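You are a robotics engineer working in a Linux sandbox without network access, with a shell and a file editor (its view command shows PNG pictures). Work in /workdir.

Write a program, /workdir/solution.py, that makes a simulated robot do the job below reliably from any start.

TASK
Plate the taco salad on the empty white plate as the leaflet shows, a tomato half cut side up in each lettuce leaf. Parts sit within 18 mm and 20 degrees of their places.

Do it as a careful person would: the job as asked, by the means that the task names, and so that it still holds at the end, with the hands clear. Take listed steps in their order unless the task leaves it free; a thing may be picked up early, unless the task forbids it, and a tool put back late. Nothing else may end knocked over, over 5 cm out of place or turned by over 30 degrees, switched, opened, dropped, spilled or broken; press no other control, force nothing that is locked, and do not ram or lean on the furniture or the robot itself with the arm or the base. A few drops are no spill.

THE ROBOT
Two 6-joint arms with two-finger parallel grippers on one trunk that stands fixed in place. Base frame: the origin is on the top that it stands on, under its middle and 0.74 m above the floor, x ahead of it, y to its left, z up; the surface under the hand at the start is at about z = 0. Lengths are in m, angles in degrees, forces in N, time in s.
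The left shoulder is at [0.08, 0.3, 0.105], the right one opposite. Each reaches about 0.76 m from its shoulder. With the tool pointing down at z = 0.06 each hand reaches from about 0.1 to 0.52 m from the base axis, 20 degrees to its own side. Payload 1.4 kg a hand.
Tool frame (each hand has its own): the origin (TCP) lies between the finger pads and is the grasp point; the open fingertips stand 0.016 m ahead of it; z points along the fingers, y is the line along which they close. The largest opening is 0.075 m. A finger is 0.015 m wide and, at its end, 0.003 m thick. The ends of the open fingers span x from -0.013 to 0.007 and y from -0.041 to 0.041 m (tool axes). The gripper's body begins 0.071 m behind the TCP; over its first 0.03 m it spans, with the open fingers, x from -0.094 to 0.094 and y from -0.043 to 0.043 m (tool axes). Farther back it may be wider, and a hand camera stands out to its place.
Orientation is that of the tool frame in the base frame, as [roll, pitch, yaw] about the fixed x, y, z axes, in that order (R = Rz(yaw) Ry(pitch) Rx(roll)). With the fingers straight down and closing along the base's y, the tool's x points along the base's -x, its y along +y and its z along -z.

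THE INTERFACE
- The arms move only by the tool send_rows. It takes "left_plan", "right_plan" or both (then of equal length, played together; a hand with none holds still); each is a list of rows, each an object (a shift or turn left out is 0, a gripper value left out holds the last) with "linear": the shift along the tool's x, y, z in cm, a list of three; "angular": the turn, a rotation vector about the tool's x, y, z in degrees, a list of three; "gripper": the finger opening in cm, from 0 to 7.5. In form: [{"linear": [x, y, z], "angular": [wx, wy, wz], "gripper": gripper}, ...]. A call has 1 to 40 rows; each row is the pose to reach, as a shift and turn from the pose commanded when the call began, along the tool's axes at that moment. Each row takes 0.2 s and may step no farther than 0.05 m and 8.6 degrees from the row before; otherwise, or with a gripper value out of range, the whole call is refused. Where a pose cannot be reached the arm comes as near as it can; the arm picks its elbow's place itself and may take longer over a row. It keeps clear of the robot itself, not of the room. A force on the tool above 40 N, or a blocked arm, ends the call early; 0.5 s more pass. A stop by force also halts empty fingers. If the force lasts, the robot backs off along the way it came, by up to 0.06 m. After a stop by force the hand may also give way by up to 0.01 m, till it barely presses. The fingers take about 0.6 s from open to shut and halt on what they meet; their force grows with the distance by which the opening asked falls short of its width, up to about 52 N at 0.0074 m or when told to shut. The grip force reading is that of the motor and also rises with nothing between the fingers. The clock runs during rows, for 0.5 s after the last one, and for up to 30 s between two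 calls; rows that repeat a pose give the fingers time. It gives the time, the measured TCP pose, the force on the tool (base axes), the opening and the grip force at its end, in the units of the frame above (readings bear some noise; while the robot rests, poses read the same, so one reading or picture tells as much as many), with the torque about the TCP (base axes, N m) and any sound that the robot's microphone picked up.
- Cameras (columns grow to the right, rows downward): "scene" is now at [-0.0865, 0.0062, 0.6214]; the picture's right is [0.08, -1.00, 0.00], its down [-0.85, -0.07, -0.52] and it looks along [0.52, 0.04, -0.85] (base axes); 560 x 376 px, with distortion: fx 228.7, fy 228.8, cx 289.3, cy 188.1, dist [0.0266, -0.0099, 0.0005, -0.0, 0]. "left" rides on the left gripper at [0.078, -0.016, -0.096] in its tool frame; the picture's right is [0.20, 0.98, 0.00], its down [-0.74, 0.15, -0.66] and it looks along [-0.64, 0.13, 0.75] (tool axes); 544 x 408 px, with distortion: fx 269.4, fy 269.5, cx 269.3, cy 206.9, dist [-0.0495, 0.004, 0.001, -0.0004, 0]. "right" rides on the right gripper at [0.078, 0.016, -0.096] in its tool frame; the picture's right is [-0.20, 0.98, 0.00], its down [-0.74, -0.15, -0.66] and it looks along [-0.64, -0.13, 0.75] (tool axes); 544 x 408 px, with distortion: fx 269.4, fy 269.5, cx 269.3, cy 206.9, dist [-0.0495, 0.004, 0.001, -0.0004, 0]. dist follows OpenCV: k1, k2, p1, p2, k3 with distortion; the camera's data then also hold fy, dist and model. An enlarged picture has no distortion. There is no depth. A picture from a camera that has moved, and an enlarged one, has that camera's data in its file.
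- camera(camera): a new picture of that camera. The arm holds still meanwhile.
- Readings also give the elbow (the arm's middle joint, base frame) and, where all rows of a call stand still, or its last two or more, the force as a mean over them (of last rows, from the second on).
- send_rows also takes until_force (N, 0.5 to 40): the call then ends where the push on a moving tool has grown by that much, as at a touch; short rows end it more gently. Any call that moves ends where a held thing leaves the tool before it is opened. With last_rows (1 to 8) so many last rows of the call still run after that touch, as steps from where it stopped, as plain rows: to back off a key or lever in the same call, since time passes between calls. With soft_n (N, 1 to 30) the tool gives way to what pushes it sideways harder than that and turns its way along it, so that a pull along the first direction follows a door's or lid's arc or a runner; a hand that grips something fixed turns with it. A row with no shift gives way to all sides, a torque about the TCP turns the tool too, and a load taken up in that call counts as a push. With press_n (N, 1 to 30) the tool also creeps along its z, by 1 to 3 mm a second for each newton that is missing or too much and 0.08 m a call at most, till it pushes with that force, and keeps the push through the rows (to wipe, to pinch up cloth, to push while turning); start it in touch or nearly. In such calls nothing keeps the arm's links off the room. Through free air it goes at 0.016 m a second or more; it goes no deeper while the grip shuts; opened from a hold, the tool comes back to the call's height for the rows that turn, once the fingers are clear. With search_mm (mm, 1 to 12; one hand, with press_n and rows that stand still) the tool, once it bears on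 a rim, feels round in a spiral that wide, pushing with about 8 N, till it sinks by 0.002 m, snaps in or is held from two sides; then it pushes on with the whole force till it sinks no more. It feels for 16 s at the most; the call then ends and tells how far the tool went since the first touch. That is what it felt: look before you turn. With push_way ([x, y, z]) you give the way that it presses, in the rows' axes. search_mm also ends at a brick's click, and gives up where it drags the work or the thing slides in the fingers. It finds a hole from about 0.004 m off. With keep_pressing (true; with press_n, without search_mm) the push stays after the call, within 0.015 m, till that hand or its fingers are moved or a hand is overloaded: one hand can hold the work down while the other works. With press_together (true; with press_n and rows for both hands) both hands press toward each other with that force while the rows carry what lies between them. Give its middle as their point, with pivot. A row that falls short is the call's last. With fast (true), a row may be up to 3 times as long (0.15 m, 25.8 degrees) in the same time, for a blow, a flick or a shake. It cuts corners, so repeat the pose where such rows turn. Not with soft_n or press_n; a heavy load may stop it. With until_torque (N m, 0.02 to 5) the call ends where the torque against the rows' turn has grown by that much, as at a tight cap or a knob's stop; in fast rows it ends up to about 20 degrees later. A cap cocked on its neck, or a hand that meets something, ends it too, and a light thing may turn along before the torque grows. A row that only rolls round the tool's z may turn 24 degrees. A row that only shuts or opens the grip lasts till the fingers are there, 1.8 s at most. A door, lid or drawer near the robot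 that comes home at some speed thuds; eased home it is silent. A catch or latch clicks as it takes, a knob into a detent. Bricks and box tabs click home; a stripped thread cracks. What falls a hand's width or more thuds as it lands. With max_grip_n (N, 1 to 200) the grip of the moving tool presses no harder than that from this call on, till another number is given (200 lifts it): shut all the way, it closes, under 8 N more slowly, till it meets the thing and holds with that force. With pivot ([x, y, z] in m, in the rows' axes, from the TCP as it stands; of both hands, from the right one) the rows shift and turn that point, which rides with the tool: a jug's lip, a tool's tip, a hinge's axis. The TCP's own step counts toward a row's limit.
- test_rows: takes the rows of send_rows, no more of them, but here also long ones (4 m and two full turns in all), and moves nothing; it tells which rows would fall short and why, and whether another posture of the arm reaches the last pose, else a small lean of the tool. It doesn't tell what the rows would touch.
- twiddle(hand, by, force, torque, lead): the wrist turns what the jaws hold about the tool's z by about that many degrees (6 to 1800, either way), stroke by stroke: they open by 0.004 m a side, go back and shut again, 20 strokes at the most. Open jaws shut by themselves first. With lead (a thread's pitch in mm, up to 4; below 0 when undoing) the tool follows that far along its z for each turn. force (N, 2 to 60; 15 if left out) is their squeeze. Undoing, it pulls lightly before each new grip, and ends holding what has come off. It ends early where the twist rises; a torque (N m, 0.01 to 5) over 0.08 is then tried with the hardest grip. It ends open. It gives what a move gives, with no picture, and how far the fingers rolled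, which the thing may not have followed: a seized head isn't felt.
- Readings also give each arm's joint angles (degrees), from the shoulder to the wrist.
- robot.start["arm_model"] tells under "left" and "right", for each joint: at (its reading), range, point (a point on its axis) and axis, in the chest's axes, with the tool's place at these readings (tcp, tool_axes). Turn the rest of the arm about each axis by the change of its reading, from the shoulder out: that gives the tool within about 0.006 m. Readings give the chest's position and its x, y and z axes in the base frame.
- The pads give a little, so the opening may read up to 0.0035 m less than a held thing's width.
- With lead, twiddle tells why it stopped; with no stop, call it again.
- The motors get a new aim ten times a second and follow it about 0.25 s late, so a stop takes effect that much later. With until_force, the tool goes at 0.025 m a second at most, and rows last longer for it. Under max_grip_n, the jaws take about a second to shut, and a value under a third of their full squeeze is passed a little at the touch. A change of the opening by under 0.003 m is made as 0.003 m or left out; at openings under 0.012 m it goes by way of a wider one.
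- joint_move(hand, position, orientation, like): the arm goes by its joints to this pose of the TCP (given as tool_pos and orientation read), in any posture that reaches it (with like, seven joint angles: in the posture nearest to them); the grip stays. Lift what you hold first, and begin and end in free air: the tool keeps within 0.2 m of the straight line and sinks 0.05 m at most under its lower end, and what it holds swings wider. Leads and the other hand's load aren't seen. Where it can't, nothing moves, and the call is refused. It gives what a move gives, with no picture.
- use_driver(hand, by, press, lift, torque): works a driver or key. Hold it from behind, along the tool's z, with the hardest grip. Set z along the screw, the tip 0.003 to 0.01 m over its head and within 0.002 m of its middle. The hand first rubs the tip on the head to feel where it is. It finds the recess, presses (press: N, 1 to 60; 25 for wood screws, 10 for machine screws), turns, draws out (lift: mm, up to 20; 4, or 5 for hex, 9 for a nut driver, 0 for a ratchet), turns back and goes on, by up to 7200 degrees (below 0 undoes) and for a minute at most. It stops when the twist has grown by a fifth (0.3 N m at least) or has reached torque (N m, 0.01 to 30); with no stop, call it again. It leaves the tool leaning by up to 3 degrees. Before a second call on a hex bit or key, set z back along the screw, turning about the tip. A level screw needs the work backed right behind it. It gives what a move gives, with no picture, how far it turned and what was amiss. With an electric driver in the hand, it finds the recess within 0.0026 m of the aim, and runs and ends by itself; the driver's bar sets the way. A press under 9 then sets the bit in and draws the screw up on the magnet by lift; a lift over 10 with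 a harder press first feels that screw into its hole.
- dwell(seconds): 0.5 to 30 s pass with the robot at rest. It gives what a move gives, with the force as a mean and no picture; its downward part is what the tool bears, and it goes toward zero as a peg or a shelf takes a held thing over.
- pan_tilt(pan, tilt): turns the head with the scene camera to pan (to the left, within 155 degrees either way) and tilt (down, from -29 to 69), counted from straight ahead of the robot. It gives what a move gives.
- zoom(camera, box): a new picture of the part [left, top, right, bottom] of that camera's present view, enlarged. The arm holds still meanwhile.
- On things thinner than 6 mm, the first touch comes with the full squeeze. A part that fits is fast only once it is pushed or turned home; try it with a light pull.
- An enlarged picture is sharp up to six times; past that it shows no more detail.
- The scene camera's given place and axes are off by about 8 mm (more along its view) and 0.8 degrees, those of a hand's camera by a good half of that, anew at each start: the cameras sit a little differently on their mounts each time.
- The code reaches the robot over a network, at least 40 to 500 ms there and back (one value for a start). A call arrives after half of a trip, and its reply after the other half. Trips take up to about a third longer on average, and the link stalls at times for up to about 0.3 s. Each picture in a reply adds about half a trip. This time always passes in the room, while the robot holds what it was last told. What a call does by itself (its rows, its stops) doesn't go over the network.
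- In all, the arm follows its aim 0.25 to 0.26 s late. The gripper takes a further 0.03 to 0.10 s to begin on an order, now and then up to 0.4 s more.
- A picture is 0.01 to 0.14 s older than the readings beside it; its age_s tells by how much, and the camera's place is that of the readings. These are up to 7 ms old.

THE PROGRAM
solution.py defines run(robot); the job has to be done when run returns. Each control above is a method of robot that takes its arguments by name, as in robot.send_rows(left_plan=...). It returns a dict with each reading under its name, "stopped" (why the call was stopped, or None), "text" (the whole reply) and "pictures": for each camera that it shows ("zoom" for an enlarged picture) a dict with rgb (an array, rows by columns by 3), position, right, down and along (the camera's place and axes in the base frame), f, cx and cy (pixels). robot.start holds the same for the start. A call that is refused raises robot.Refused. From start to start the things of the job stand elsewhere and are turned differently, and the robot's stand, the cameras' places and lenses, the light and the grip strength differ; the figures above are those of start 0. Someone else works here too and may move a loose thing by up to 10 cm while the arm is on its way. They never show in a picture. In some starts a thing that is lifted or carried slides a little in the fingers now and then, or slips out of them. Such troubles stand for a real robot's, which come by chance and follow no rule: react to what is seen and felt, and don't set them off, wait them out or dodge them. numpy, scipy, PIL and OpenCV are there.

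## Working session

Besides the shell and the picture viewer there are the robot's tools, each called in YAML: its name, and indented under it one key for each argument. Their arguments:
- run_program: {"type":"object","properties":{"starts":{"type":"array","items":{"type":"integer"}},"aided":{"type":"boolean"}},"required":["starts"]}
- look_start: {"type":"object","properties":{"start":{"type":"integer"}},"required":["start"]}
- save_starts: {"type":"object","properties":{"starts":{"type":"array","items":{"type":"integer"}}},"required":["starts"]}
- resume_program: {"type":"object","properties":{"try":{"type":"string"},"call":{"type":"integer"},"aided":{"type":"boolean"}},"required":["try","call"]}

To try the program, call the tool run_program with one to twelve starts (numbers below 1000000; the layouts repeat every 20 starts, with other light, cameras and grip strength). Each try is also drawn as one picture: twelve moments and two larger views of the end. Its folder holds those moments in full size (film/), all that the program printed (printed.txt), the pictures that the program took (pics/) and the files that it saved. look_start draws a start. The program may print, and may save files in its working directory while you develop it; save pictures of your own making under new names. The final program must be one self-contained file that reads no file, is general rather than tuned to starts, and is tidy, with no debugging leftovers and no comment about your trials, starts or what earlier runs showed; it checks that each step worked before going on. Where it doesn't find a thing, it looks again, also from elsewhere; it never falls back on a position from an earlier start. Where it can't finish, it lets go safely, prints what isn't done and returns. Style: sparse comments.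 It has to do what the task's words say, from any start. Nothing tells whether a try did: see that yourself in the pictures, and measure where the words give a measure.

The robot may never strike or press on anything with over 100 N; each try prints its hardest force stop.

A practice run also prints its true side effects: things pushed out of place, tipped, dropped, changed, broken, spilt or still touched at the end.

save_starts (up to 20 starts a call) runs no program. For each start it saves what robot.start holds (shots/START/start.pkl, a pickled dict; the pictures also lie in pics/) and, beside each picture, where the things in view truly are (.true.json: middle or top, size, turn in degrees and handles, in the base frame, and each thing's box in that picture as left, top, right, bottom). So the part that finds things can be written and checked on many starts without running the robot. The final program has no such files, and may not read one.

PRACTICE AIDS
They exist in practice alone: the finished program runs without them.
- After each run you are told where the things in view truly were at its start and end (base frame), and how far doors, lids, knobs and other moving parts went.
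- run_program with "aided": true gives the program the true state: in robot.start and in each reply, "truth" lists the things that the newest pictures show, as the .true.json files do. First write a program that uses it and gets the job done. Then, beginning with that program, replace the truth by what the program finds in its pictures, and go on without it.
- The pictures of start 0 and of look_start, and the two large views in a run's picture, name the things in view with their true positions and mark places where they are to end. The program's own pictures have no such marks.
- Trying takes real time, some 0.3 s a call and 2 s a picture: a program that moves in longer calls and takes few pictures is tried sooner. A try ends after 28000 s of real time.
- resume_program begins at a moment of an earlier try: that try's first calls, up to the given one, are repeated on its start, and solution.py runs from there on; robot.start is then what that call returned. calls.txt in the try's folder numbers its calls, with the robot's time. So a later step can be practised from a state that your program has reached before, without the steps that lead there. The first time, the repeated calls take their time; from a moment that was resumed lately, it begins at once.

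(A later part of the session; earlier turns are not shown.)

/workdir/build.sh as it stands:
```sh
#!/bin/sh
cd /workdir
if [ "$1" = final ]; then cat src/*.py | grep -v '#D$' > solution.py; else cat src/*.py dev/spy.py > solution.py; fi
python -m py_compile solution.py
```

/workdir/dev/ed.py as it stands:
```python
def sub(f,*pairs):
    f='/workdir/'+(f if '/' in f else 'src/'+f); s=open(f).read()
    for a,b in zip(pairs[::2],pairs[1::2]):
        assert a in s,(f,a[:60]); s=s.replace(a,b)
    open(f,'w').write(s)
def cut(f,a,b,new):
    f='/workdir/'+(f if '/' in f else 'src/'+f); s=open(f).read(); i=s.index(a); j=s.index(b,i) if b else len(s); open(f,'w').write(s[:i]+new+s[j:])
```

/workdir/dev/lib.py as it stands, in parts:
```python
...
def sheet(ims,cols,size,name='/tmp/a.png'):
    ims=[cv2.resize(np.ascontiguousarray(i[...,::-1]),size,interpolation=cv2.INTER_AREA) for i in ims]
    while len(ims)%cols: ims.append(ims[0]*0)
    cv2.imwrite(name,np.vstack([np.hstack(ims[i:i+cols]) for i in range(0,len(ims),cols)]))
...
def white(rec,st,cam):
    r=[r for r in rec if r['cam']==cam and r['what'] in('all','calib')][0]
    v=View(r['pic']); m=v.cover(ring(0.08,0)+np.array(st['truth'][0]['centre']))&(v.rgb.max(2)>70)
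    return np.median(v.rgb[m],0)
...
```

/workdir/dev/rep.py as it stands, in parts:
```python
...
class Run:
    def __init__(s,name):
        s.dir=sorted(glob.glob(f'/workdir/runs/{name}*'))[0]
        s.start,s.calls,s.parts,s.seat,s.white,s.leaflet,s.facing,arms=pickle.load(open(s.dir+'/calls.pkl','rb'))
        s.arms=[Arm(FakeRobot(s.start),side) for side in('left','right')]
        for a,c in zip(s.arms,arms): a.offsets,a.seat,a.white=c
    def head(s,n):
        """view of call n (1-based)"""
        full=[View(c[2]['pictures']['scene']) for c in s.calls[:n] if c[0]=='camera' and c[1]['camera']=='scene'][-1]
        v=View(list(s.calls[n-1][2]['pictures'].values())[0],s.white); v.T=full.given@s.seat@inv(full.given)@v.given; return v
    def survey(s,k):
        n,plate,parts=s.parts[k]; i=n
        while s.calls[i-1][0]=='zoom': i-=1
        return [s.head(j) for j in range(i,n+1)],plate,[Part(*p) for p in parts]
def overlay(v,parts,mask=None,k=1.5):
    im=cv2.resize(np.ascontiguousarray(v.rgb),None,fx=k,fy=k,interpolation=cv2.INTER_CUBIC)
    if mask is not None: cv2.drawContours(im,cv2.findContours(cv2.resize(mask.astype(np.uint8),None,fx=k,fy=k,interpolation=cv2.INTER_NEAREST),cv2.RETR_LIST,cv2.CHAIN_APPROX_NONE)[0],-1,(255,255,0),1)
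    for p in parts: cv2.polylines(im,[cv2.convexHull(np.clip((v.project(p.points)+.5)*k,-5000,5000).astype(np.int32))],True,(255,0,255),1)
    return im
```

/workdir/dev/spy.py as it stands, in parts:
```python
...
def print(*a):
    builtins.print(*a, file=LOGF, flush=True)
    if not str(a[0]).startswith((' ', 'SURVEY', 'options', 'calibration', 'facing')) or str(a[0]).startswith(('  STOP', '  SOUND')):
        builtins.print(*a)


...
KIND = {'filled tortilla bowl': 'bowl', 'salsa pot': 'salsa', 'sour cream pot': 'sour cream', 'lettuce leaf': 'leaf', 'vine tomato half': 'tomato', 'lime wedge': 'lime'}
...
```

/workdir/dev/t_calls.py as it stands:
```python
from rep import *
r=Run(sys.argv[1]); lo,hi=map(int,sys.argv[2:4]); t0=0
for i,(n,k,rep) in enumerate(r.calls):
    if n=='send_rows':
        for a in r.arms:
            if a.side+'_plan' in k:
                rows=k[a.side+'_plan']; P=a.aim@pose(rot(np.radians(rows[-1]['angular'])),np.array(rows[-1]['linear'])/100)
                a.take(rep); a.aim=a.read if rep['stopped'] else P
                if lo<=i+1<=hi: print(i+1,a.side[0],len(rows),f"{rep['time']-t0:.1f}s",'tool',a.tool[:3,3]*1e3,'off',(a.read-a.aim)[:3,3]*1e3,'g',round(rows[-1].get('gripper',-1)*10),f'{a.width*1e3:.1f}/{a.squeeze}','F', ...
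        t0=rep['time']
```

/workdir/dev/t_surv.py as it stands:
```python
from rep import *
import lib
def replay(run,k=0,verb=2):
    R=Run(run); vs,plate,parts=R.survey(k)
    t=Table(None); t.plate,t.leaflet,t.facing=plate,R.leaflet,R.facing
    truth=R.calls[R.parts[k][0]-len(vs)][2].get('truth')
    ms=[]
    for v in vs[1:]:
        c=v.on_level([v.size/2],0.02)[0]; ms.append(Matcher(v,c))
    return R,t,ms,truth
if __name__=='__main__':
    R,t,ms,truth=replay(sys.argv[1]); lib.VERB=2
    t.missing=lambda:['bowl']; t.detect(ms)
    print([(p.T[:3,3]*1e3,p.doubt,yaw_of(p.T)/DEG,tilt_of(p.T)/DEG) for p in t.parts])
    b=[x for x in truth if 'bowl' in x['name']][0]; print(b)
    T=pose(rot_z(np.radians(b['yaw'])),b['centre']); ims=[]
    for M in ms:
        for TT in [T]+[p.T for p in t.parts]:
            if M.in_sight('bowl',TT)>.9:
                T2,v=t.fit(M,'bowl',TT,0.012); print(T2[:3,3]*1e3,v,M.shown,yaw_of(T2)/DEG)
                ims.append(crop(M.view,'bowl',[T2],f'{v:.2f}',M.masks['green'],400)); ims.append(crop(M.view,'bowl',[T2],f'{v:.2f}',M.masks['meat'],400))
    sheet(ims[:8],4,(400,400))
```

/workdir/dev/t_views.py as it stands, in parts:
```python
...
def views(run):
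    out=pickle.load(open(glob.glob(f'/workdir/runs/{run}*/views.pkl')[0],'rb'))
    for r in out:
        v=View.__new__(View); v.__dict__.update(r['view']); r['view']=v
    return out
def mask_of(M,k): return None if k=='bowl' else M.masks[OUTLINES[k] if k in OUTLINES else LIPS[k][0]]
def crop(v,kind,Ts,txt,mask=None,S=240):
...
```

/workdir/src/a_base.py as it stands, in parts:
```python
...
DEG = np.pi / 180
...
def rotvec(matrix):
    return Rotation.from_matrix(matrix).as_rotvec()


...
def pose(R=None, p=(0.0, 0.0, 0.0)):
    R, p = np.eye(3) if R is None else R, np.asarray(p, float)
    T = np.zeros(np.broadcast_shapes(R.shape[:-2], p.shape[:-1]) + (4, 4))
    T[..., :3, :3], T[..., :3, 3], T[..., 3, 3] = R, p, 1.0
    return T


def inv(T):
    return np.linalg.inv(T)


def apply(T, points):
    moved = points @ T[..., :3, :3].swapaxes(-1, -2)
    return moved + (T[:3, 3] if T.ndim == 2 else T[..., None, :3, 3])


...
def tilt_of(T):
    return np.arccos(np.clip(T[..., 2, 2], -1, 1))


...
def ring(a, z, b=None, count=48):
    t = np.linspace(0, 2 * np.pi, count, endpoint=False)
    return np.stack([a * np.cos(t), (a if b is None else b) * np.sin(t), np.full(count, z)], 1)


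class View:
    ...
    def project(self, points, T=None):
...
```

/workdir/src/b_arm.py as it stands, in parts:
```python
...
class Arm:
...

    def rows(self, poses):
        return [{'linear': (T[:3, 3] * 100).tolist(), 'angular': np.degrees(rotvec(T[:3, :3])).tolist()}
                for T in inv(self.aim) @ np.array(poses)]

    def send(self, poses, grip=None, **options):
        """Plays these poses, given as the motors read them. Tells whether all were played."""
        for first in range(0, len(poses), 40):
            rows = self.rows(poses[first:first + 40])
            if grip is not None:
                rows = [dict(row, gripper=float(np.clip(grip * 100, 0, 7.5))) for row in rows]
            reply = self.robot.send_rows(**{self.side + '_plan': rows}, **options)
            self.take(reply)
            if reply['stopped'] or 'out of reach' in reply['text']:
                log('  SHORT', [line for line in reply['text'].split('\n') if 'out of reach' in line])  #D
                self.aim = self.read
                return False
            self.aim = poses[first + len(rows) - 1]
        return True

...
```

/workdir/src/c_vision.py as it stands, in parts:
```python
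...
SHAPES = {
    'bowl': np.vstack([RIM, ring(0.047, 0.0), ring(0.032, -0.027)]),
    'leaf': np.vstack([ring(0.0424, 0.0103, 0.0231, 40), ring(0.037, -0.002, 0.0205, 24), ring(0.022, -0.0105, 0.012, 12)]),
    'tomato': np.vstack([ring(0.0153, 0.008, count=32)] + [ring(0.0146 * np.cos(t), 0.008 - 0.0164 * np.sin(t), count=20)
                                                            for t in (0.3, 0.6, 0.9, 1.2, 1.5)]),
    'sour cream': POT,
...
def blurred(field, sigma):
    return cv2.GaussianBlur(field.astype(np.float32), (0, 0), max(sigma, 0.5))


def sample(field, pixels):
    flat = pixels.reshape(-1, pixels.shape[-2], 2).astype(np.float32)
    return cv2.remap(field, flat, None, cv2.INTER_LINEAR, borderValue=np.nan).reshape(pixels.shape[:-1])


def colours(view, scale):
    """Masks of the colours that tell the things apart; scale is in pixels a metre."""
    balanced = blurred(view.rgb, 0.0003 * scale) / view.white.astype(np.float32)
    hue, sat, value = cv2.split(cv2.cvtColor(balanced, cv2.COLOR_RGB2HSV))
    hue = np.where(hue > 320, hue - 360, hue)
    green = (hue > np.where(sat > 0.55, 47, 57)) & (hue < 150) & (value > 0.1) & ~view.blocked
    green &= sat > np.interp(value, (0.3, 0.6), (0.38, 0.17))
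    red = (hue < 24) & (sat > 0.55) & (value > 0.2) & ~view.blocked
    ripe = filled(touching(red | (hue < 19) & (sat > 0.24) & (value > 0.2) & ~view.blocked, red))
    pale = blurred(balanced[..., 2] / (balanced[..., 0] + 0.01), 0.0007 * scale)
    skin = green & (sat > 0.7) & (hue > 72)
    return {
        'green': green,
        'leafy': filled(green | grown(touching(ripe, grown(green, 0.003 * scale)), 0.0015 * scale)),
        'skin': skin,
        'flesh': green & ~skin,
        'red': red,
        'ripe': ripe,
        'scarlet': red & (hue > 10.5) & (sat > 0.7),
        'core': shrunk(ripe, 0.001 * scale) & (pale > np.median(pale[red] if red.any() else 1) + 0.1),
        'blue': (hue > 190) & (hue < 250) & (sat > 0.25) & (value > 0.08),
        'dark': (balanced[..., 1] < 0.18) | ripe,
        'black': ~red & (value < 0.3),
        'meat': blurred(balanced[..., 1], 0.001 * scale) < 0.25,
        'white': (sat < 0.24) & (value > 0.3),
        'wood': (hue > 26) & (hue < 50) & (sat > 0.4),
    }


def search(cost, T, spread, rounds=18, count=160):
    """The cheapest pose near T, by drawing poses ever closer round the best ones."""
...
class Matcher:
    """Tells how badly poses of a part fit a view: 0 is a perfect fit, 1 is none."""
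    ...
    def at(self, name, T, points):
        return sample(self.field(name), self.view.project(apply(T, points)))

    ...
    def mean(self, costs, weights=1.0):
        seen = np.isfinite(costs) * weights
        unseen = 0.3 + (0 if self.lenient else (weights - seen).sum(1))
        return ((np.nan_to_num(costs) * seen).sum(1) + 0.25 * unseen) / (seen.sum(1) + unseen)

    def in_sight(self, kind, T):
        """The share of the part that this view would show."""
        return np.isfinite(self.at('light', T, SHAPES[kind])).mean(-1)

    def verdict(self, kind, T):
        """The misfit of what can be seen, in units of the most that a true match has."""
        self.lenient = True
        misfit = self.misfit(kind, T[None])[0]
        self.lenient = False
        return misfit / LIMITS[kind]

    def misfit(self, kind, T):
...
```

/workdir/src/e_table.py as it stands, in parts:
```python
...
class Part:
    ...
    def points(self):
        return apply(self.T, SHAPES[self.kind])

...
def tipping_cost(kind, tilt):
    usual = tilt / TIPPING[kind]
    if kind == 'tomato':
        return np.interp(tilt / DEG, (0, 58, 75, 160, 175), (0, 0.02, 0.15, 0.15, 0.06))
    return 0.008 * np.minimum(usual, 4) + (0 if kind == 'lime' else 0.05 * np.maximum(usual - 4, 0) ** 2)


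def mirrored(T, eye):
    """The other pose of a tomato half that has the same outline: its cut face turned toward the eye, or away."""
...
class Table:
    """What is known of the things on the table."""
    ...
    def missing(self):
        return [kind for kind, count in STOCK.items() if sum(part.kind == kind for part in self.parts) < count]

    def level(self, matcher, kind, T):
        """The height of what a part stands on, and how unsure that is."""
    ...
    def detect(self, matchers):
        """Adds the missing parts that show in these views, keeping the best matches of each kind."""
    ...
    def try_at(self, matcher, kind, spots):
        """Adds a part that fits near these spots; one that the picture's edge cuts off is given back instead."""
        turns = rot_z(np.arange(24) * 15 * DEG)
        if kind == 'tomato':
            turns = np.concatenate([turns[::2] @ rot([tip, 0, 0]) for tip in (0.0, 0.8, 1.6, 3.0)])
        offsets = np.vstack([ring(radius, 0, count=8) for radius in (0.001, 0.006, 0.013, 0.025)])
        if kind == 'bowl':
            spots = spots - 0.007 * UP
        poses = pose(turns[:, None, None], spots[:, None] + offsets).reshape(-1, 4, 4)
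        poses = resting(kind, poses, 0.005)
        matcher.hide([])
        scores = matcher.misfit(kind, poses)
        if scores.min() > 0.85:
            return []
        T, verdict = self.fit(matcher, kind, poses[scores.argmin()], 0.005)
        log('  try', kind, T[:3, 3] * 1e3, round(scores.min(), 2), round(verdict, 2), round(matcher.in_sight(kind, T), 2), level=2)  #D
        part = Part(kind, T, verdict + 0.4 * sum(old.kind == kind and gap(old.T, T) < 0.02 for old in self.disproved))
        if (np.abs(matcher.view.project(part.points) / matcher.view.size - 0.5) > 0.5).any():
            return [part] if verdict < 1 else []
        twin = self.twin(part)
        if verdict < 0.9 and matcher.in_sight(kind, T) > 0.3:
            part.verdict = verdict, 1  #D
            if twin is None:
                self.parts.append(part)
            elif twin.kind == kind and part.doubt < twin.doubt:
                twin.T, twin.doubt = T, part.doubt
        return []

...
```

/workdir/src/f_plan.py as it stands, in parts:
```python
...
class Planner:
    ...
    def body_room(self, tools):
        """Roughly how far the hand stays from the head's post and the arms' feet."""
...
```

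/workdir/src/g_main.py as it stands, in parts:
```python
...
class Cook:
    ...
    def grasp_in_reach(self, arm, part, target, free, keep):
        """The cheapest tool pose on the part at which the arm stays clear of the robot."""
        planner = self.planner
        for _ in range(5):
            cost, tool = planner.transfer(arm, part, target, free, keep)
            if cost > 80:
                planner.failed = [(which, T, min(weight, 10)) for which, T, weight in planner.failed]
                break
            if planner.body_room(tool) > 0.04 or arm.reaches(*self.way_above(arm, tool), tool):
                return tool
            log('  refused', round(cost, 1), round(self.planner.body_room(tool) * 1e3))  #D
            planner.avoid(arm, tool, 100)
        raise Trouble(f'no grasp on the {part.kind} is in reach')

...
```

```bash
cd /workdir/dev; cat > /tmp/t.py <<'E'
import sys,json; sys.path.insert(0,'/workdir/dev')
from rep import *
r=Run('064_start34')
for i,c in enumerate(r.calls):
    if c[0]=='test_rows':
        for k,v in c[2].items():
            if 'short' in k: print(i+1,v[:200])
r=Run('064_start7')
for i,c in enumerate(r.calls[66:100]):
    if c[2].get('pictures'): print(i+67,c[0],[(x['centre'],x['yaw']) for x in c[2]['truth'] if 'leaf' in x['name'] and 'leaflet' not in x['name']])
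E
python /tmp/t.py | cut -c1-200; grep -A12 "no grasp" ../runs/064_start34/log.txt | sed -e 's/  */ /g' | cut -c1-130 | head -8; python t_calls.py 064_start7 72 88 | cut -c1-130; python t_views.py 064_start12 hover toma
```

```text
215 row 31, 32, 33, 34, 35, 36 (row 31: the arm would meet the robot's body; short by 0.003 m and 0.0 degrees; no clear posture reaches the last pose from here)
216 row 15, 16, 17, 18, 19, 20, 21, 22, 23, 24, 25, 26, 27, 28, 29, 30, 31, 32, 33, 34, 35, 36 (row 15: joint 6 at its end (1 is at the shoulder); short by 0.044 m and 127.0 degrees; no clear posture 
217 row 34, 35, 36 (row 34: the arm would meet the robot's body; short by 0.007 m and 0.0 degrees; no clear posture reaches the last pose from here; it does with the tool turned by [-26.0, 14.0, 1.0] 
218 row 35, 36 (row 35: the arm would meet the robot's body; short by 0.008 m and 0.0 degrees; no clear posture reaches the last pose from here; it does with the tool turned by [-7.0, -12.0, 6.0] degr
219 row 14, 15, 16, 17, 18, 19, 20, 21, 22, 23, 24, 25, 26, 27, 28, 29, 30, 31, 32, 33, 34, 35, 36 (row 14: joint 6 at its end (1 is at the shoulder); short by 0.04 m and 99.0 degrees; no clear postur
225 row 36 (row 36: the arm would meet the robot's body; short by 0.004 m and 0.0 degrees; another posture of the arm reaches the last pose)
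230 row 35, 36 (row 35: the arm would meet the robot's body; short by 0.004 m and 0.0 degrees; no clear posture reaches the last pose from here; it does with the tool turned by [5.0, -14.0, -1.0] degr
67 camera [([0.201, -0.167, 0.014], 138.0), ([0.312, -0.183, 0.018], 140.0), ([0.474, -0.245, 0.018], -156.0)]
68 zoom [([0.201, -0.167, 0.014], 138.0), ([0.312, -0.183, 0.018], 140.0), ([0.474, -0.245, 0.018], -156.0)]
69 zoom [([0.201, -0.167, 0.014], 138.0), ([0.312, -0.183, 0.018], 140.0), ([0.474, -0.245, 0.018], -156.0)]
70 zoom [([0.201, -0.167, 0.014], 138.0), ([0.312, -0.183, 0.018], 140.0), ([0.474, -0.245, 0.018], -156.0)]
71 zoom [([0.201, -0.167, 0.014], 138.0), ([0.312, -0.183, 0.018], 140.0), ([0.474, -0.245, 0.018], -156.0)]
74 zoom [([0.201, -0.167, 0.014], 138.0), ([0.312, -0.183, 0.018], 140.0), ([0.474, -0.245, 0.018], -156.0)]
88 camera [([0.201, -0.167, 0.014], 138.0), ([0.275, -0.233, 0.018], 140.0), ([0.473, -0.245, 0.018], -156.0)]
89 zoom [([0.201, -0.167, 0.014], 138.0), ([0.275, -0.233, 0.018], 140.0), ([0.473, -0.245, 0.018], -156.0)]
90 zoom [([0.201, -0.167, 0.014], 138.0), ([0.275, -0.233, 0.018], 140.0), ([0.473, -0.245, 0.018], -156.0)]
91 zoom [([0.201, -0.167, 0.014], 138.0), ([0.275, -0.233, 0.018], 140.0), ([0.473, -0.245, 0.018], -156.0)]
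92 zoom [([0.201, -0.167, 0.014], 138.0), ([0.275, -0.233, 0.018], 140.0), ([0.473, -0.245, 0.018], -156.0)]
93 zoom [([0.201, -0.167, 0.014], 138.0), ([0.275, -0.233, 0.018], 140.0), ([0.473, -0.245, 0.018], -156.0)]
94 zoom [([0.201, -0.167, 0.014], 138.0), ([0.275, -0.233, 0.018], 140.0), ([0.473, -0.245, 0.018], -156.0)]
95 zoom [([0.201, -0.167, 0.014], 138.0), ([0.275, -0.233, 0.018], 140.0), ([0.473, -0.245, 0.018], -156.0)]
96 zoom [([0.201, -0.167, 0.014], 138.0), ([0.275, -0.233, 0.018], 140.0), ([0.473, -0.245, 0.018], -156.0)]
97 zoom [([0.201, -0.167, 0.014], 138.0), ([0.275, -0.233, 0.018], 140.0), ([0.473, -0.245, 0.018], -156.0)]
100 zoom [([0.201, -0.167, 0.014], 138.0), ([0.275, -0.233, 0.018], 140.0), ([0.473, -0.245, 0.018], -156.0)]
no grasp on the tomato is in reach; looking again
SURVEY 224 11 worst leaf 0.75 bow2/4 lea3/3 lea3/4 lea1/7 tom2/2
options [(4.2, 0, 'r', False), (5.7, 0, 'r', False)]
 refused 0.8 37
 hover tomato True (0.14 1.00) shift [3.1 1.9 2.4] z 2.9 tilt 14 | err [-0.4 0.8 2.3] yaw 73 ttilt 16 z 0.009
 refused 0.9 20
 hover tomato True (0.10 1.00) shift [ 3.3 0.4 -0.9] z 1.6 tilt 26 | err [-0.3 -0.8 1.4] yaw 88 ttilt 16 z 0.009
 shut True 0.0292 2.6 tilt 10 opening 53 elbow 139
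72 r 25 12.0s tool [ 314.1 -192.6   93.4] off [ 0.2 -0.6  2.2] g -10 75.0/0.1 F [0.1, -0.4, 1.3] 
75 r 4 4.3s tool [ 306.4 -192.    72.8] off [ 0.8 -1.   1.1] g 68 68.1/0.1 F [-0.1, 0.9, 0.0] 
76 r 4 1.9s tool [ 304.7 -193.7   53.4] off [ 0.9 -0.6  1.6] g -10 68.1/0.1 F [-0.1, 0.8, 0.3] 
78 r 5 3.6s tool [ 302.8 -194.6   30.8] off [1.5 0.1 0.2] g -10 68.1/0.0 F [-0.1, 0.6, -0.3] 
79 r 1 1.4s tool [ 302.4 -194.3   30.5] off [ 1.   0.4 -0.2] g 52 51.9/0.0 F [0.1, -0.2, 0.3] 
80 r 1 1.8s tool [ 302.6 -194.3   30.4] off [ 1.3  0.5 -0.2] g 50 48.9/0.0 F [0.2, -0.2, -0.1] 
81 r 1 1.2s tool [ 301.7 -194.5   30.1] off [ 0.3  0.2 -0.6] g 46 45.9/0.0 F [-0.3, 0.2, 0.1] 
82 r 1 1.3s tool [ 301.7 -194.5   30.1] off [ 0.3  0.2 -0.6] g 44 42.9/0.2 F [0.0, 0.1, 0.0] 
83 r 1 1.3s tool [ 301.7 -194.5   30.1] off [ 0.3  0.2 -0.6] g 40 39.9/0.0 F [0.2, 0.3, -0.2] 
84 r 1 1.7s tool [ 301.7 -194.5   30.1] off [ 0.3  0.2 -0.6] g 38 36.9/0.1 F [-0.5, -0.1, 0.7] 
85 r 1 1.4s tool [ 301.7 -194.5   30.1] off [ 0.3  0.2 -0.6] g 46 45.9/0.1 F [-0.5, -0.9, -0.2] 
86 r 6 2.3s tool [ 303.  -193.6   77. ] off [-0.8 -1.8 -3. ] g -10 45.9/0.1 F [1.3, 0.0, -0.2] 
87 r 25 6.0s tool [ -35.3 -561.4  148.2] off [ 0.5  1.7 -1.9] g 75 75.0/0.0 F [1.1, 0.6, -0.1] 
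```

View /tmp/a.png

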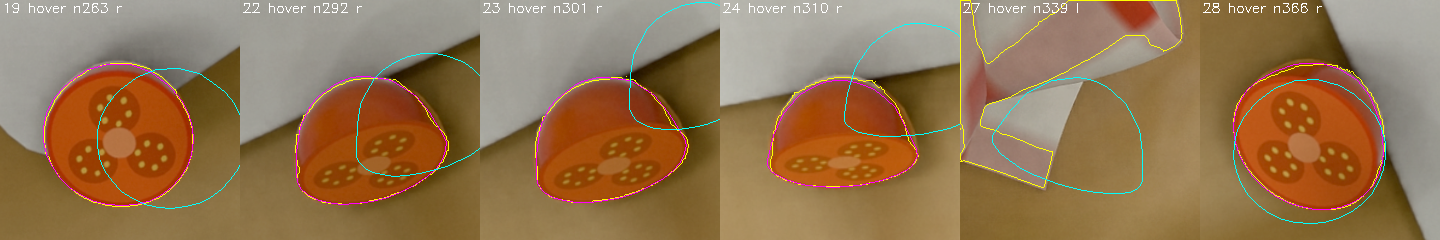

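```bash
cd /workdir/dev; cat > /tmp/t.py <<'E'
import sys,json; sys.path.insert(0,'/workdir/dev')
from rep import *
r=Run('064_start12'); V=views('064_start12'); ims=[]
t=Table(None); t.plate,t.leaflet,t.facing=r.parts[0][1],r.leaflet,r.facing
for i in (22,23,24):
    v=V[i]; M=Matcher(v['view'],v['T'][:3,3]); eye=M.view.T[:3,3]; T=v['T']
    for name,G in (('got',T),('mir',mirrored(T,eye))):
        G2=search(lambda P:M.misfit('tomato',P),G,[.002,.002,.0001,.2,.2,.05],10)
        print(i,name,round(tilt_of(G)/DEG),M.misfit('tomato',G[None]).round(3).tolist(),round(Part('tomato',G).points[:,2].min()*1e3,1),'->',round(tilt_of(G2)/DEG),M.misfit('tomato',G2[None]).round(3).tolist(),round(Part('tomato',G2).points[:,2].min()*1e3,1),t.level(M,'tomato',G),'before',round(tilt_of(v['before'])/DEG))
    ims+=[crop(M.view,'tomato',[T,G2],'',M.masks[m],300) for m in('core','red')]
sheet(ims,6,(240,240))
E
python /tmp/t.py | cut -c1-200
```

```text
22 got 109 [0.08799999952316284] 1.1 -> 109 [0.08699999749660492] 1.3 (0.0, 0.004) before 52
22 mir 49 [0.35100001096725464] 1.1 -> 43 [0.289000004529953] 1.3 (0.0, 0.004) before 52
23 got 105 [0.09099999815225601] 0.7 -> 105 [0.08900000154972076] 0.8 (0.0, 0.004) before 52
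23 mir 49 [0.3610000014305115] 0.7 -> 43 [0.2930000126361847] 1.1 (0.0, 0.004) before 52
24 got 50 [0.13699999451637268] 3.3 -> 50 [0.13600000739097595] 3.4 (0.0, 0.004) before 55
24 mir 93 [0.1940000057220459] 3.3 -> 93 [0.09399999678134918] 3.4 (0.0, 0.002) before 55
```

View /tmp/a.png

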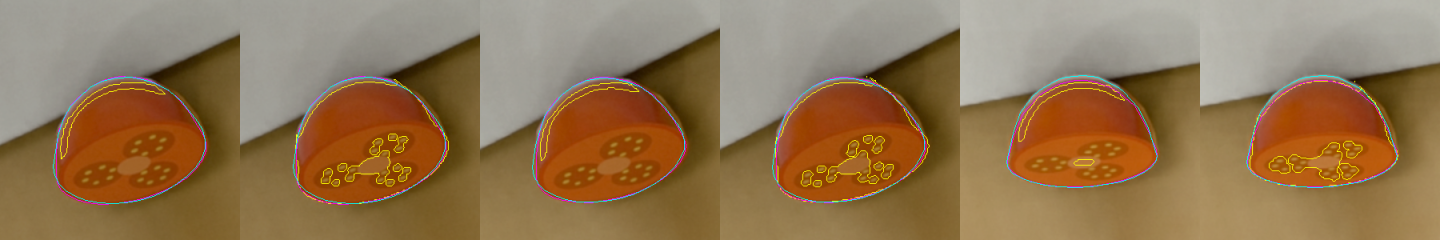

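```bash
cd /workdir/dev; cat > /tmp/t.py <<'E'
import sys,json; sys.path.insert(0,'/workdir/dev')
from rep import *
for run in sorted(glob.glob('../runs/0[46][46]_*/views.pkl')):
    out=[]
    for i,v in enumerate(views(run[8:-10])):
        if v['kind']!='tomato' or v['label']!='hover': continue
        M=Matcher(v['view'],v['T'][:3,3]); T=v['T']; eye=M.view.T[:3,3]
        if M.verdict('tomato',T)>.8: continue
        if tilt_of(T)>1.3: T=mirrored(T,eye)
        bal=blurred(M.view.rgb,0.0003*M.scale)/M.view.white.astype(np.float32)
        pale=blurred(bal[...,2]/(bal[...,0]+.01),0.0007*M.scale)
        f=lambda P:sample(pale,M.view.project(apply(T,P))[None])[0]
        s=(eye-T[:3,3]); s/=np.linalg.norm(s)
        out.append(f"a{np.degrees(np.arccos(s@T[:3,2])):.0f}:{f(ring(.001,.008,count=4)).max():.2f}/{np.median(f(ring(.012,.008))):.2f}/{np.median(pale[M.masks['red']]):.2f}")
    print(run[8:-10],*out)
E
python /tmp/t.py 2>&1 | cut -c1-200
```

```text
044_start14 a8:0.29/0.03/0.04 a18:0.31/0.04/0.05 a3:0.33/0.05/0.06 a54:0.24/0.04/0.04 a23:0.33/0.06/0.06
044_start6 a20:0.29/0.03/0.06 a19:0.28/0.04/0.05 a19:0.20/0.01/0.02 a25:0.23/0.02/0.02 a28:0.21/0.01/0.02 a26:0.37/0.13/0.16 a27:0.22/0.02/0.02
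044_start7 a26:0.37/0.12/0.17 a25:0.19/0.02/0.02 a22:0.20/0.02/0.03 a22:0.20/0.02/0.02 a38:0.26/0.03/0.03 a35:0.26/0.03/0.03
046_start12 a24:0.28/0.02/0.02 a35:0.32/0.09/0.10 a63:0.18/0.03/0.04
046_start13 a24:0.44/0.18/0.20 a31:0.48/0.27/0.26 a25:0.24/0.02/0.02 a25:0.22/0.01/0.02
046_start17 a24:0.40/0.14/0.09 a34:0.29/0.04/0.04 a24:0.43/0.18/0.17 a2:0.24/0.01/0.02
046_start19 a23:0.29/0.03/0.05 a24:0.24/0.02/0.02 a31:0.25/0.02/0.03
046_start34 a23:0.27/0.03/0.04 a39:0.32/0.07/0.07 a28:0.24/0.05/0.05 a58:0.18/0.02/0.03
046_start7 a26:0.34/0.08/0.14 a26:0.23/0.02/0.03 a38:0.22/0.02/0.03
064_start1 a25:0.34/0.07/0.11 a25:0.27/0.02/0.03 a25:0.23/0.02/0.02
064_start10 a25:0.41/0.15/0.18 a43:0.38/0.14/0.14 a27:0.26/0.02/0.03 a27:0.28/0.04/0.04
064_start12 a26:0.28/0.02/0.03 a57:0.14/0.02/0.08 a59:0.14/0.02/0.09 a66:0.20/0.04/0.08 a34:0.30/0.05/0.06
064_start2 a24:0.27/0.02/0.04 a31:0.40/0.14/0.14 a8:0.33/0.11/0.12 a34:0.16/0.01/0.02 a14:0.17/0.01/0.02 a34:0.16/0.02/0.02
064_start34 a7:0.24/0.08/0.08 a22:0.26/0.12/0.12 a4:0.27/0.03/0.04 a55:0.21/0.02/0.03 a18:0.27/0.02/0.03
064_start7 a26:0.41/0.16/0.19 a26:0.24/0.02/0.03 a38:0.21/0.02/0.02
```

```bash
cd /workdir/dev; cat > /tmp/e.py <<'E'
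import sys; sys.path.insert(0,'/workdir/dev')
from ed import *
sub('c_vision.py',"(pale > np.median(pale[red] if red.any() else 1) + 0.1)","(pale > np.percentile(pale[red] if red.any() else 1, 25) + 0.08)")
sub('e_table.py',"(0, 0.02, 0.15, 0.15, 0.06)","(0, 0.02, 0.25, 0.25, 0.06)")
cut('b_arm.py','    def rows(self, poses):','    def send(','''    def rows(self, poses):
        steps = inv(self.aim) @ np.array(poses)
        turns = rotvec(steps[:, :3, :3])
        for before, turn in zip(turns, turns[1:]):
            if np.linalg.norm(turn - before) > np.pi:
                turn *= 1 - 2 * np.pi / np.linalg.norm(turn)
        return [{'linear': (T[:3, 3] * 100).tolist(), 'angular': np.degrees(turn).tolist()}
                for T, turn in zip(steps, turns)]

''')
sub('g_main.py',"""        for _ in range(5):
            cost, tool = planner.transfer""","""        for _ in range(8):
            cost, tool = planner.transfer""","planner.body_room(tool) > 0.04 or","planner.body_room(tool) > 0.06 or")
E
python /tmp/e.py; cd ..; ./build.sh; cd dev; cat > t_det.py <<'E'
from t_surv import *
class H:
    def zoom(s,points): print('   (would zoom)',points.mean(0)*1e3); return s.v
for run in sys.argv[1].split(','):
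    R,t,ms,truth=replay(run); lib.VERB=int(sys.argv[2]) if len(sys.argv)>2 else 1; t.head=H(); t.head.v=ms[0].view
    t.detect(ms); TT=[x for x in truth if x['name'] in KIND]
    out=[]
    for p in t.parts:
        d,x=min(((np.linalg.norm((p.T[:3,3]-x['centre'])[:2]),x) for x in TT if KIND[x['name']]==p.kind),key=lambda z:z[0])
        out.append(f"{p.kind[:3]}{p.doubt:.2f}"+(f'!!{d*1e3:.0f}' if d>.025 else '')+(f"t{tilt_of(p.T)/DEG:.0f}/{x['tilt']}" if x['tilt']>8 or tilt_of(p.T)>.2 else ''))
    print(run,len(ms),*out,t.missing())
E
python t_det.py 064_start12 2 | grep -v "try [bls]"; python t_det.py 064_start2,064_start1/,064_start7,064_start10,064_start34,046_start13,046_start17,046_start19,044_start6,044_start14 2>&1 | cut -c1-200
```

```text
   (would zoom) [ 433.2 -209.6   35.7]
   (would zoom) [ 354.8 -231.2   35.6]
   (would zoom) [ 321.9 -327.2   35.6]
   (would zoom) [313.4 519.3  19.7]
   (would zoom) [145.1 782.   13.5]
  try tomato [ 480.5 -390.6   15.9] 0.25 0.35 1.0
  try tomato [ 412.4 -430.2    7.7] 0.33 0.87 1.0
  try tomato [ 339.4 -420.1   16. ] 0.39 0.27 1.0
  try tomato [274.4 536.2  16.2] 0.41 1.14 1.0
  try tomato [271.9 537.7  17.6] 0.46 0.97 1.0
  try tomato [270.6 529.3   8.8] 0.44 1.47 1.0
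064_start12 12 bow0.44t13/12 sal0.17 sou0.13 lea0.54 lea0.69!!902 lea0.72 lim0.40 lim0.46 tom0.27t51/51 tom0.35 tom0.87t0/25 []
   (would zoom) [481.9 367.1  36.1]
   (would zoom) [314.4 539.8  20. ]
064_start2 6 bow0.84!!604t20/0 sal0.18 sou0.12 lea0.44 lea0.50 lea0.83!!617t29/0 lim0.34 lim0.69 tom0.40 tom0.49 ['tomato']
Traceback (most recent call last):
  File "/workdir/dev/t_det.py", line 5, in <module>
    R,t,ms,truth=replay(run); lib.VERB=int(sys.argv[2]) if len(sys.argv)>2 else 1; t.head=H(); t.head.v=ms[0].view
                 ~~~~~~^^^^^
  File "/workdir/dev/t_surv.py", line 4, in replay
    R=Run(run); vs,plate,parts=R.survey(k)
  File "/workdir/dev/rep.py", line 5, in __init__
    s.start,s.calls,s.parts,s.seat,s.white,s.leaflet,s.facing,arms=pickle.load(open(s.dir+'/calls.pkl','rb'))
                                                                               ~~~~^^^^^^^^^^^^^^^^^^^^^^^^^
NotADirectoryError: [Errno 20] Not a directory: '/workdir/runs/064_start1/calls.pkl/calls.pkl'
```

```bash
cd /workdir/dev; sed -i "s|s.dir=sorted(glob.glob(f'/workdir/runs/{name}\*'))\[0\]|s.dir=sorted(glob.glob(f'/workdir/runs/{name}')or glob.glob(f'/workdir/runs/{name}*'))[0]|" rep.py; cat > /tmp/t.py <<'E'
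import sys,json; sys.path.insert(0,'/workdir/dev')
from t_surv import *
class H:
    def zoom(s,points): return s.v
R,t,ms,truth=replay('064_start12'); t.head=H(); t.head.v=ms[0].view; t.detect(ms)
print([(p.kind,(p.T[:3,3]*1e3).round(),round(p.doubt,2)) for p in t.parts if p.kind in('leaf','tomato')])
print([(p.kind,(p.T[:3,3]*1e3).round()) for p in R.survey(0)[2] if p.kind in('leaf','tomato')])
ims=[overlay(R.survey(0)[0][0],t.parts,k=1)]
for p in t.parts:
    if p.doubt>.65 or p.kind=='tomato':
        M=max(ms,key=lambda M:-np.abs(M.view.project(p.T[:3,3])/M.view.size-.5).max())
        ims.append(crop(M.view,p.kind,[p.T],f'{p.kind} {p.doubt:.2f}',mask_of(M,p.kind),300))
a=cv2.resize(ims[0],(894,600)); b=(ims[1:]+[ims[1]*0]*6)[:6]
cv2.imwrite('/tmp/a.png',np.hstack([a,np.vstack([np.hstack([cv2.resize(x,(200,200)) for x in b[i:i+2]]) for i in(0,2,4)])])[...,::-1])
E
python /tmp/t.py 2>&1 | cut -c1-400
```

```text
[('leaf', array([ 353., -246.,   18.]), 0.54), ('leaf', array([130., 675.,  11.]), 0.69), ('leaf', array([ 467., -214.,   13.]), 0.72), ('tomato', array([ 339., -420.,   16.]), 0.27), ('tomato', array([ 480., -391.,   16.]), 0.35), ('tomato', array([ 412., -430.,    8.]), 0.87)]
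[('leaf', array([ 353., -246.,   18.])), ('leaf', array([ 467., -214.,   13.])), ('leaf', array([ 245., -228.,   14.])), ('tomato', array([ 343., -424.,   11.])), ('tomato', array([ 481., -391.,   16.])), ('tomato', array([271., 538.,  18.]))]
```

View /tmp/a.png

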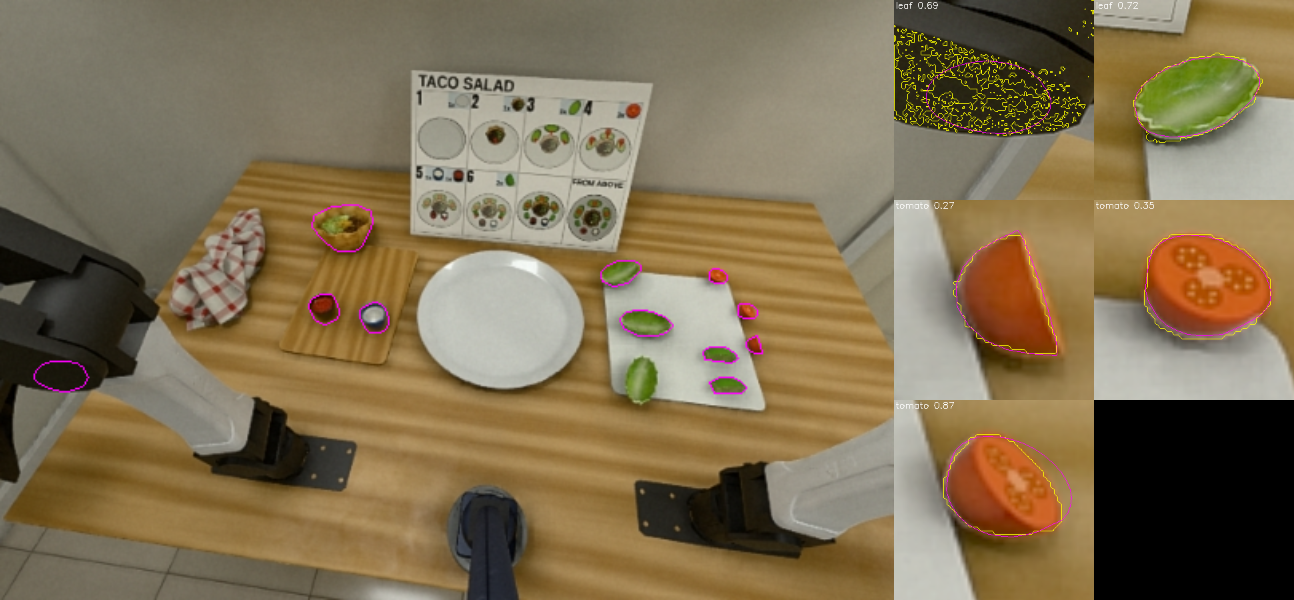

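```bash
cd /workdir/dev; cat > /tmp/e.py <<'E'
import sys; sys.path.insert(0,'/workdir/dev')
from ed import *
sub('c_vision.py',"green &= sat > np.interp(value, (0.3, 0.6), (0.38, 0.17))","green &= sat > np.interp(value, (0.1, 0.2, 0.3, 0.6), (0.75, 0.45, 0.38, 0.17))")
sub('e_table.py',"for tip in (0.0, 0.8, 1.6, 3.0)","for tip in (0.0, 0.45, 0.9, 3.0)",
"""        if verdict < 0.9 and matcher.in_sight(kind, T) > 0.3:
""","""        around = ring(np.abs(SHAPES[kind]).max() + 0.012, 0) + T[:3, 3] * [1, 1, 0]
        ground = np.fmax(*(matcher.at(name, pose(), around) for name in ('wood', 'white')))
        if verdict < 0.9 and matcher.in_sight(kind, T) > 0.3 and (ground > 0).mean() > 0.2:
""")
E
python /tmp/e.py; cat > /tmp/t.py <<'E'
import sys,json; sys.path.insert(0,'/workdir/dev')
from t_surv import *
R,t,ms,truth=replay('064_start12'); spot=np.array([.412,-.43,.015])
M=max(ms,key=lambda M:-np.abs(M.view.project(spot)/M.view.size-.5).max())
for k in range(5):
    t.parts=[]; t.try_at(M,'tomato',spot[None]); print([(p.T[:3,3]*1e3,round(p.doubt,2),tilt_of(p.T)/DEG) for p in t.parts],t.gain,t.level(M,'tomato',pose(p=spot)))
print([x for x in truth if 'tomato' in x['name']][1], R.parts[0][1], truth[0]['centre'])
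E
python /tmp/t.py 2>&1 | cut -c1-400
```

```text
[(array([ 411.7, -427.2,    9.3]), 0.13, 19.83365815131858)] (0.26263345845913455, 0.34616263745552095) (0.0, 0.004)
[(array([ 411.9, -427.3,    9.1]), 0.13, 20.095968544917568)] (0.2674436491715435, 0.35074081748602554) (0.0, 0.004)
[(array([ 411.7, -427. ,    9.4]), 0.13, 20.218349485743097)] (0.26683497220058006, 0.3528767678451194) (0.0, 0.004)
[(array([ 411.7, -427. ,    9.4]), 0.14, 20.13458171274976)] (0.2608802140568643, 0.35141474439932247) (0.0, 0.004)
[(array([ 411.8, -427.1,    9.3]), 0.14, 20.18268066825871)] (0.26406297663946243, 0.35225422953972385) (0.0, 0.004)
{'name': 'vine tomato half', 'centre': [0.405, -0.42, 0.01], 'size': [0.031, 0.031, 0.016], 'yaw': 15.0, 'tilt': 25, 'foot_top_z': [-0.005, 0.025]} [0.3 0.  0. ] [0.344, 0.01, 0.012]
```

```bash
cd /workdir; ./build.sh; cd dev; for r in 064_start12 064_start1 064_start7 064_start10 064_start34 046_start13 046_start17 046_start19 044_start6 044_start14; do (python t_det.py $r 2>&1 | grep -v would | cut -c1-200) & done; wait
```

```text
046_start19 6 bow0.39 sal0.21 sou0.15 lea0.35 lea0.36 lea0.52 lim0.37 lim0.40 tom0.30t13/0 tom0.39 tom0.44 []
064_start1 6 bow0.48 sal0.21t15/17 sou0.12 lea0.21t19/25 lea0.65 lea0.73t15/11 lim0.57 lim0.64 tom0.25t13/0 tom0.27t12/0 tom0.35 []
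046_start17 6 bow0.62t12/11 sal0.20 sou0.09 lea0.41 lea0.54 lea0.76 lim0.32 lim0.40 tom0.18t12/0 tom0.24t13/0 tom0.29t12/0 []
064_start7 6 bow0.52 sal0.16 sou0.16 lea0.61 lea0.69 lea0.70t15/10 lim0.56 lim0.62 tom0.15 tom0.30t19/0 tom0.42 []
044_start14 6 bow0.65 sal0.07 sou0.14 lea0.55 lea0.62 lea0.77 lim0.37 lim0.48 tom0.25t16/0 tom0.37t0/17 ['tomato']
064_start10 6 bow0.44 sal0.13 sou0.18 lea0.41 lea0.60 lea0.62 lim0.46 lim0.54 tom0.11 tom0.21t12/0 tom0.52t0/17 []
064_start34 12 bow0.62 sal0.12 sou0.11 lea0.76 lea0.82 lea0.87 lim0.32 lim0.39 tom0.31t23/0 tom0.31t0/17 tom0.43t54/38 []
046_start13 12 bow0.54t13/11 sal0.13 sou0.09 lea0.26t17/15 lea0.48 lim0.46 lim0.49 tom0.22t17/0 tom0.32 tom0.48 ['leaf']
064_start12 12 bow0.44t13/12 sal0.17 sou0.13 lea0.47 lea0.60 lea0.73 lim0.40 lim0.45 tom0.15t20/25 tom0.29t52/51 tom0.35 []
044_start6 12 bow0.40 sal0.14 lea0.49 lea0.53 lea0.88 lim0.37 lim0.41 tom0.26 tom0.31 tom0.40 ['sour cream']
```

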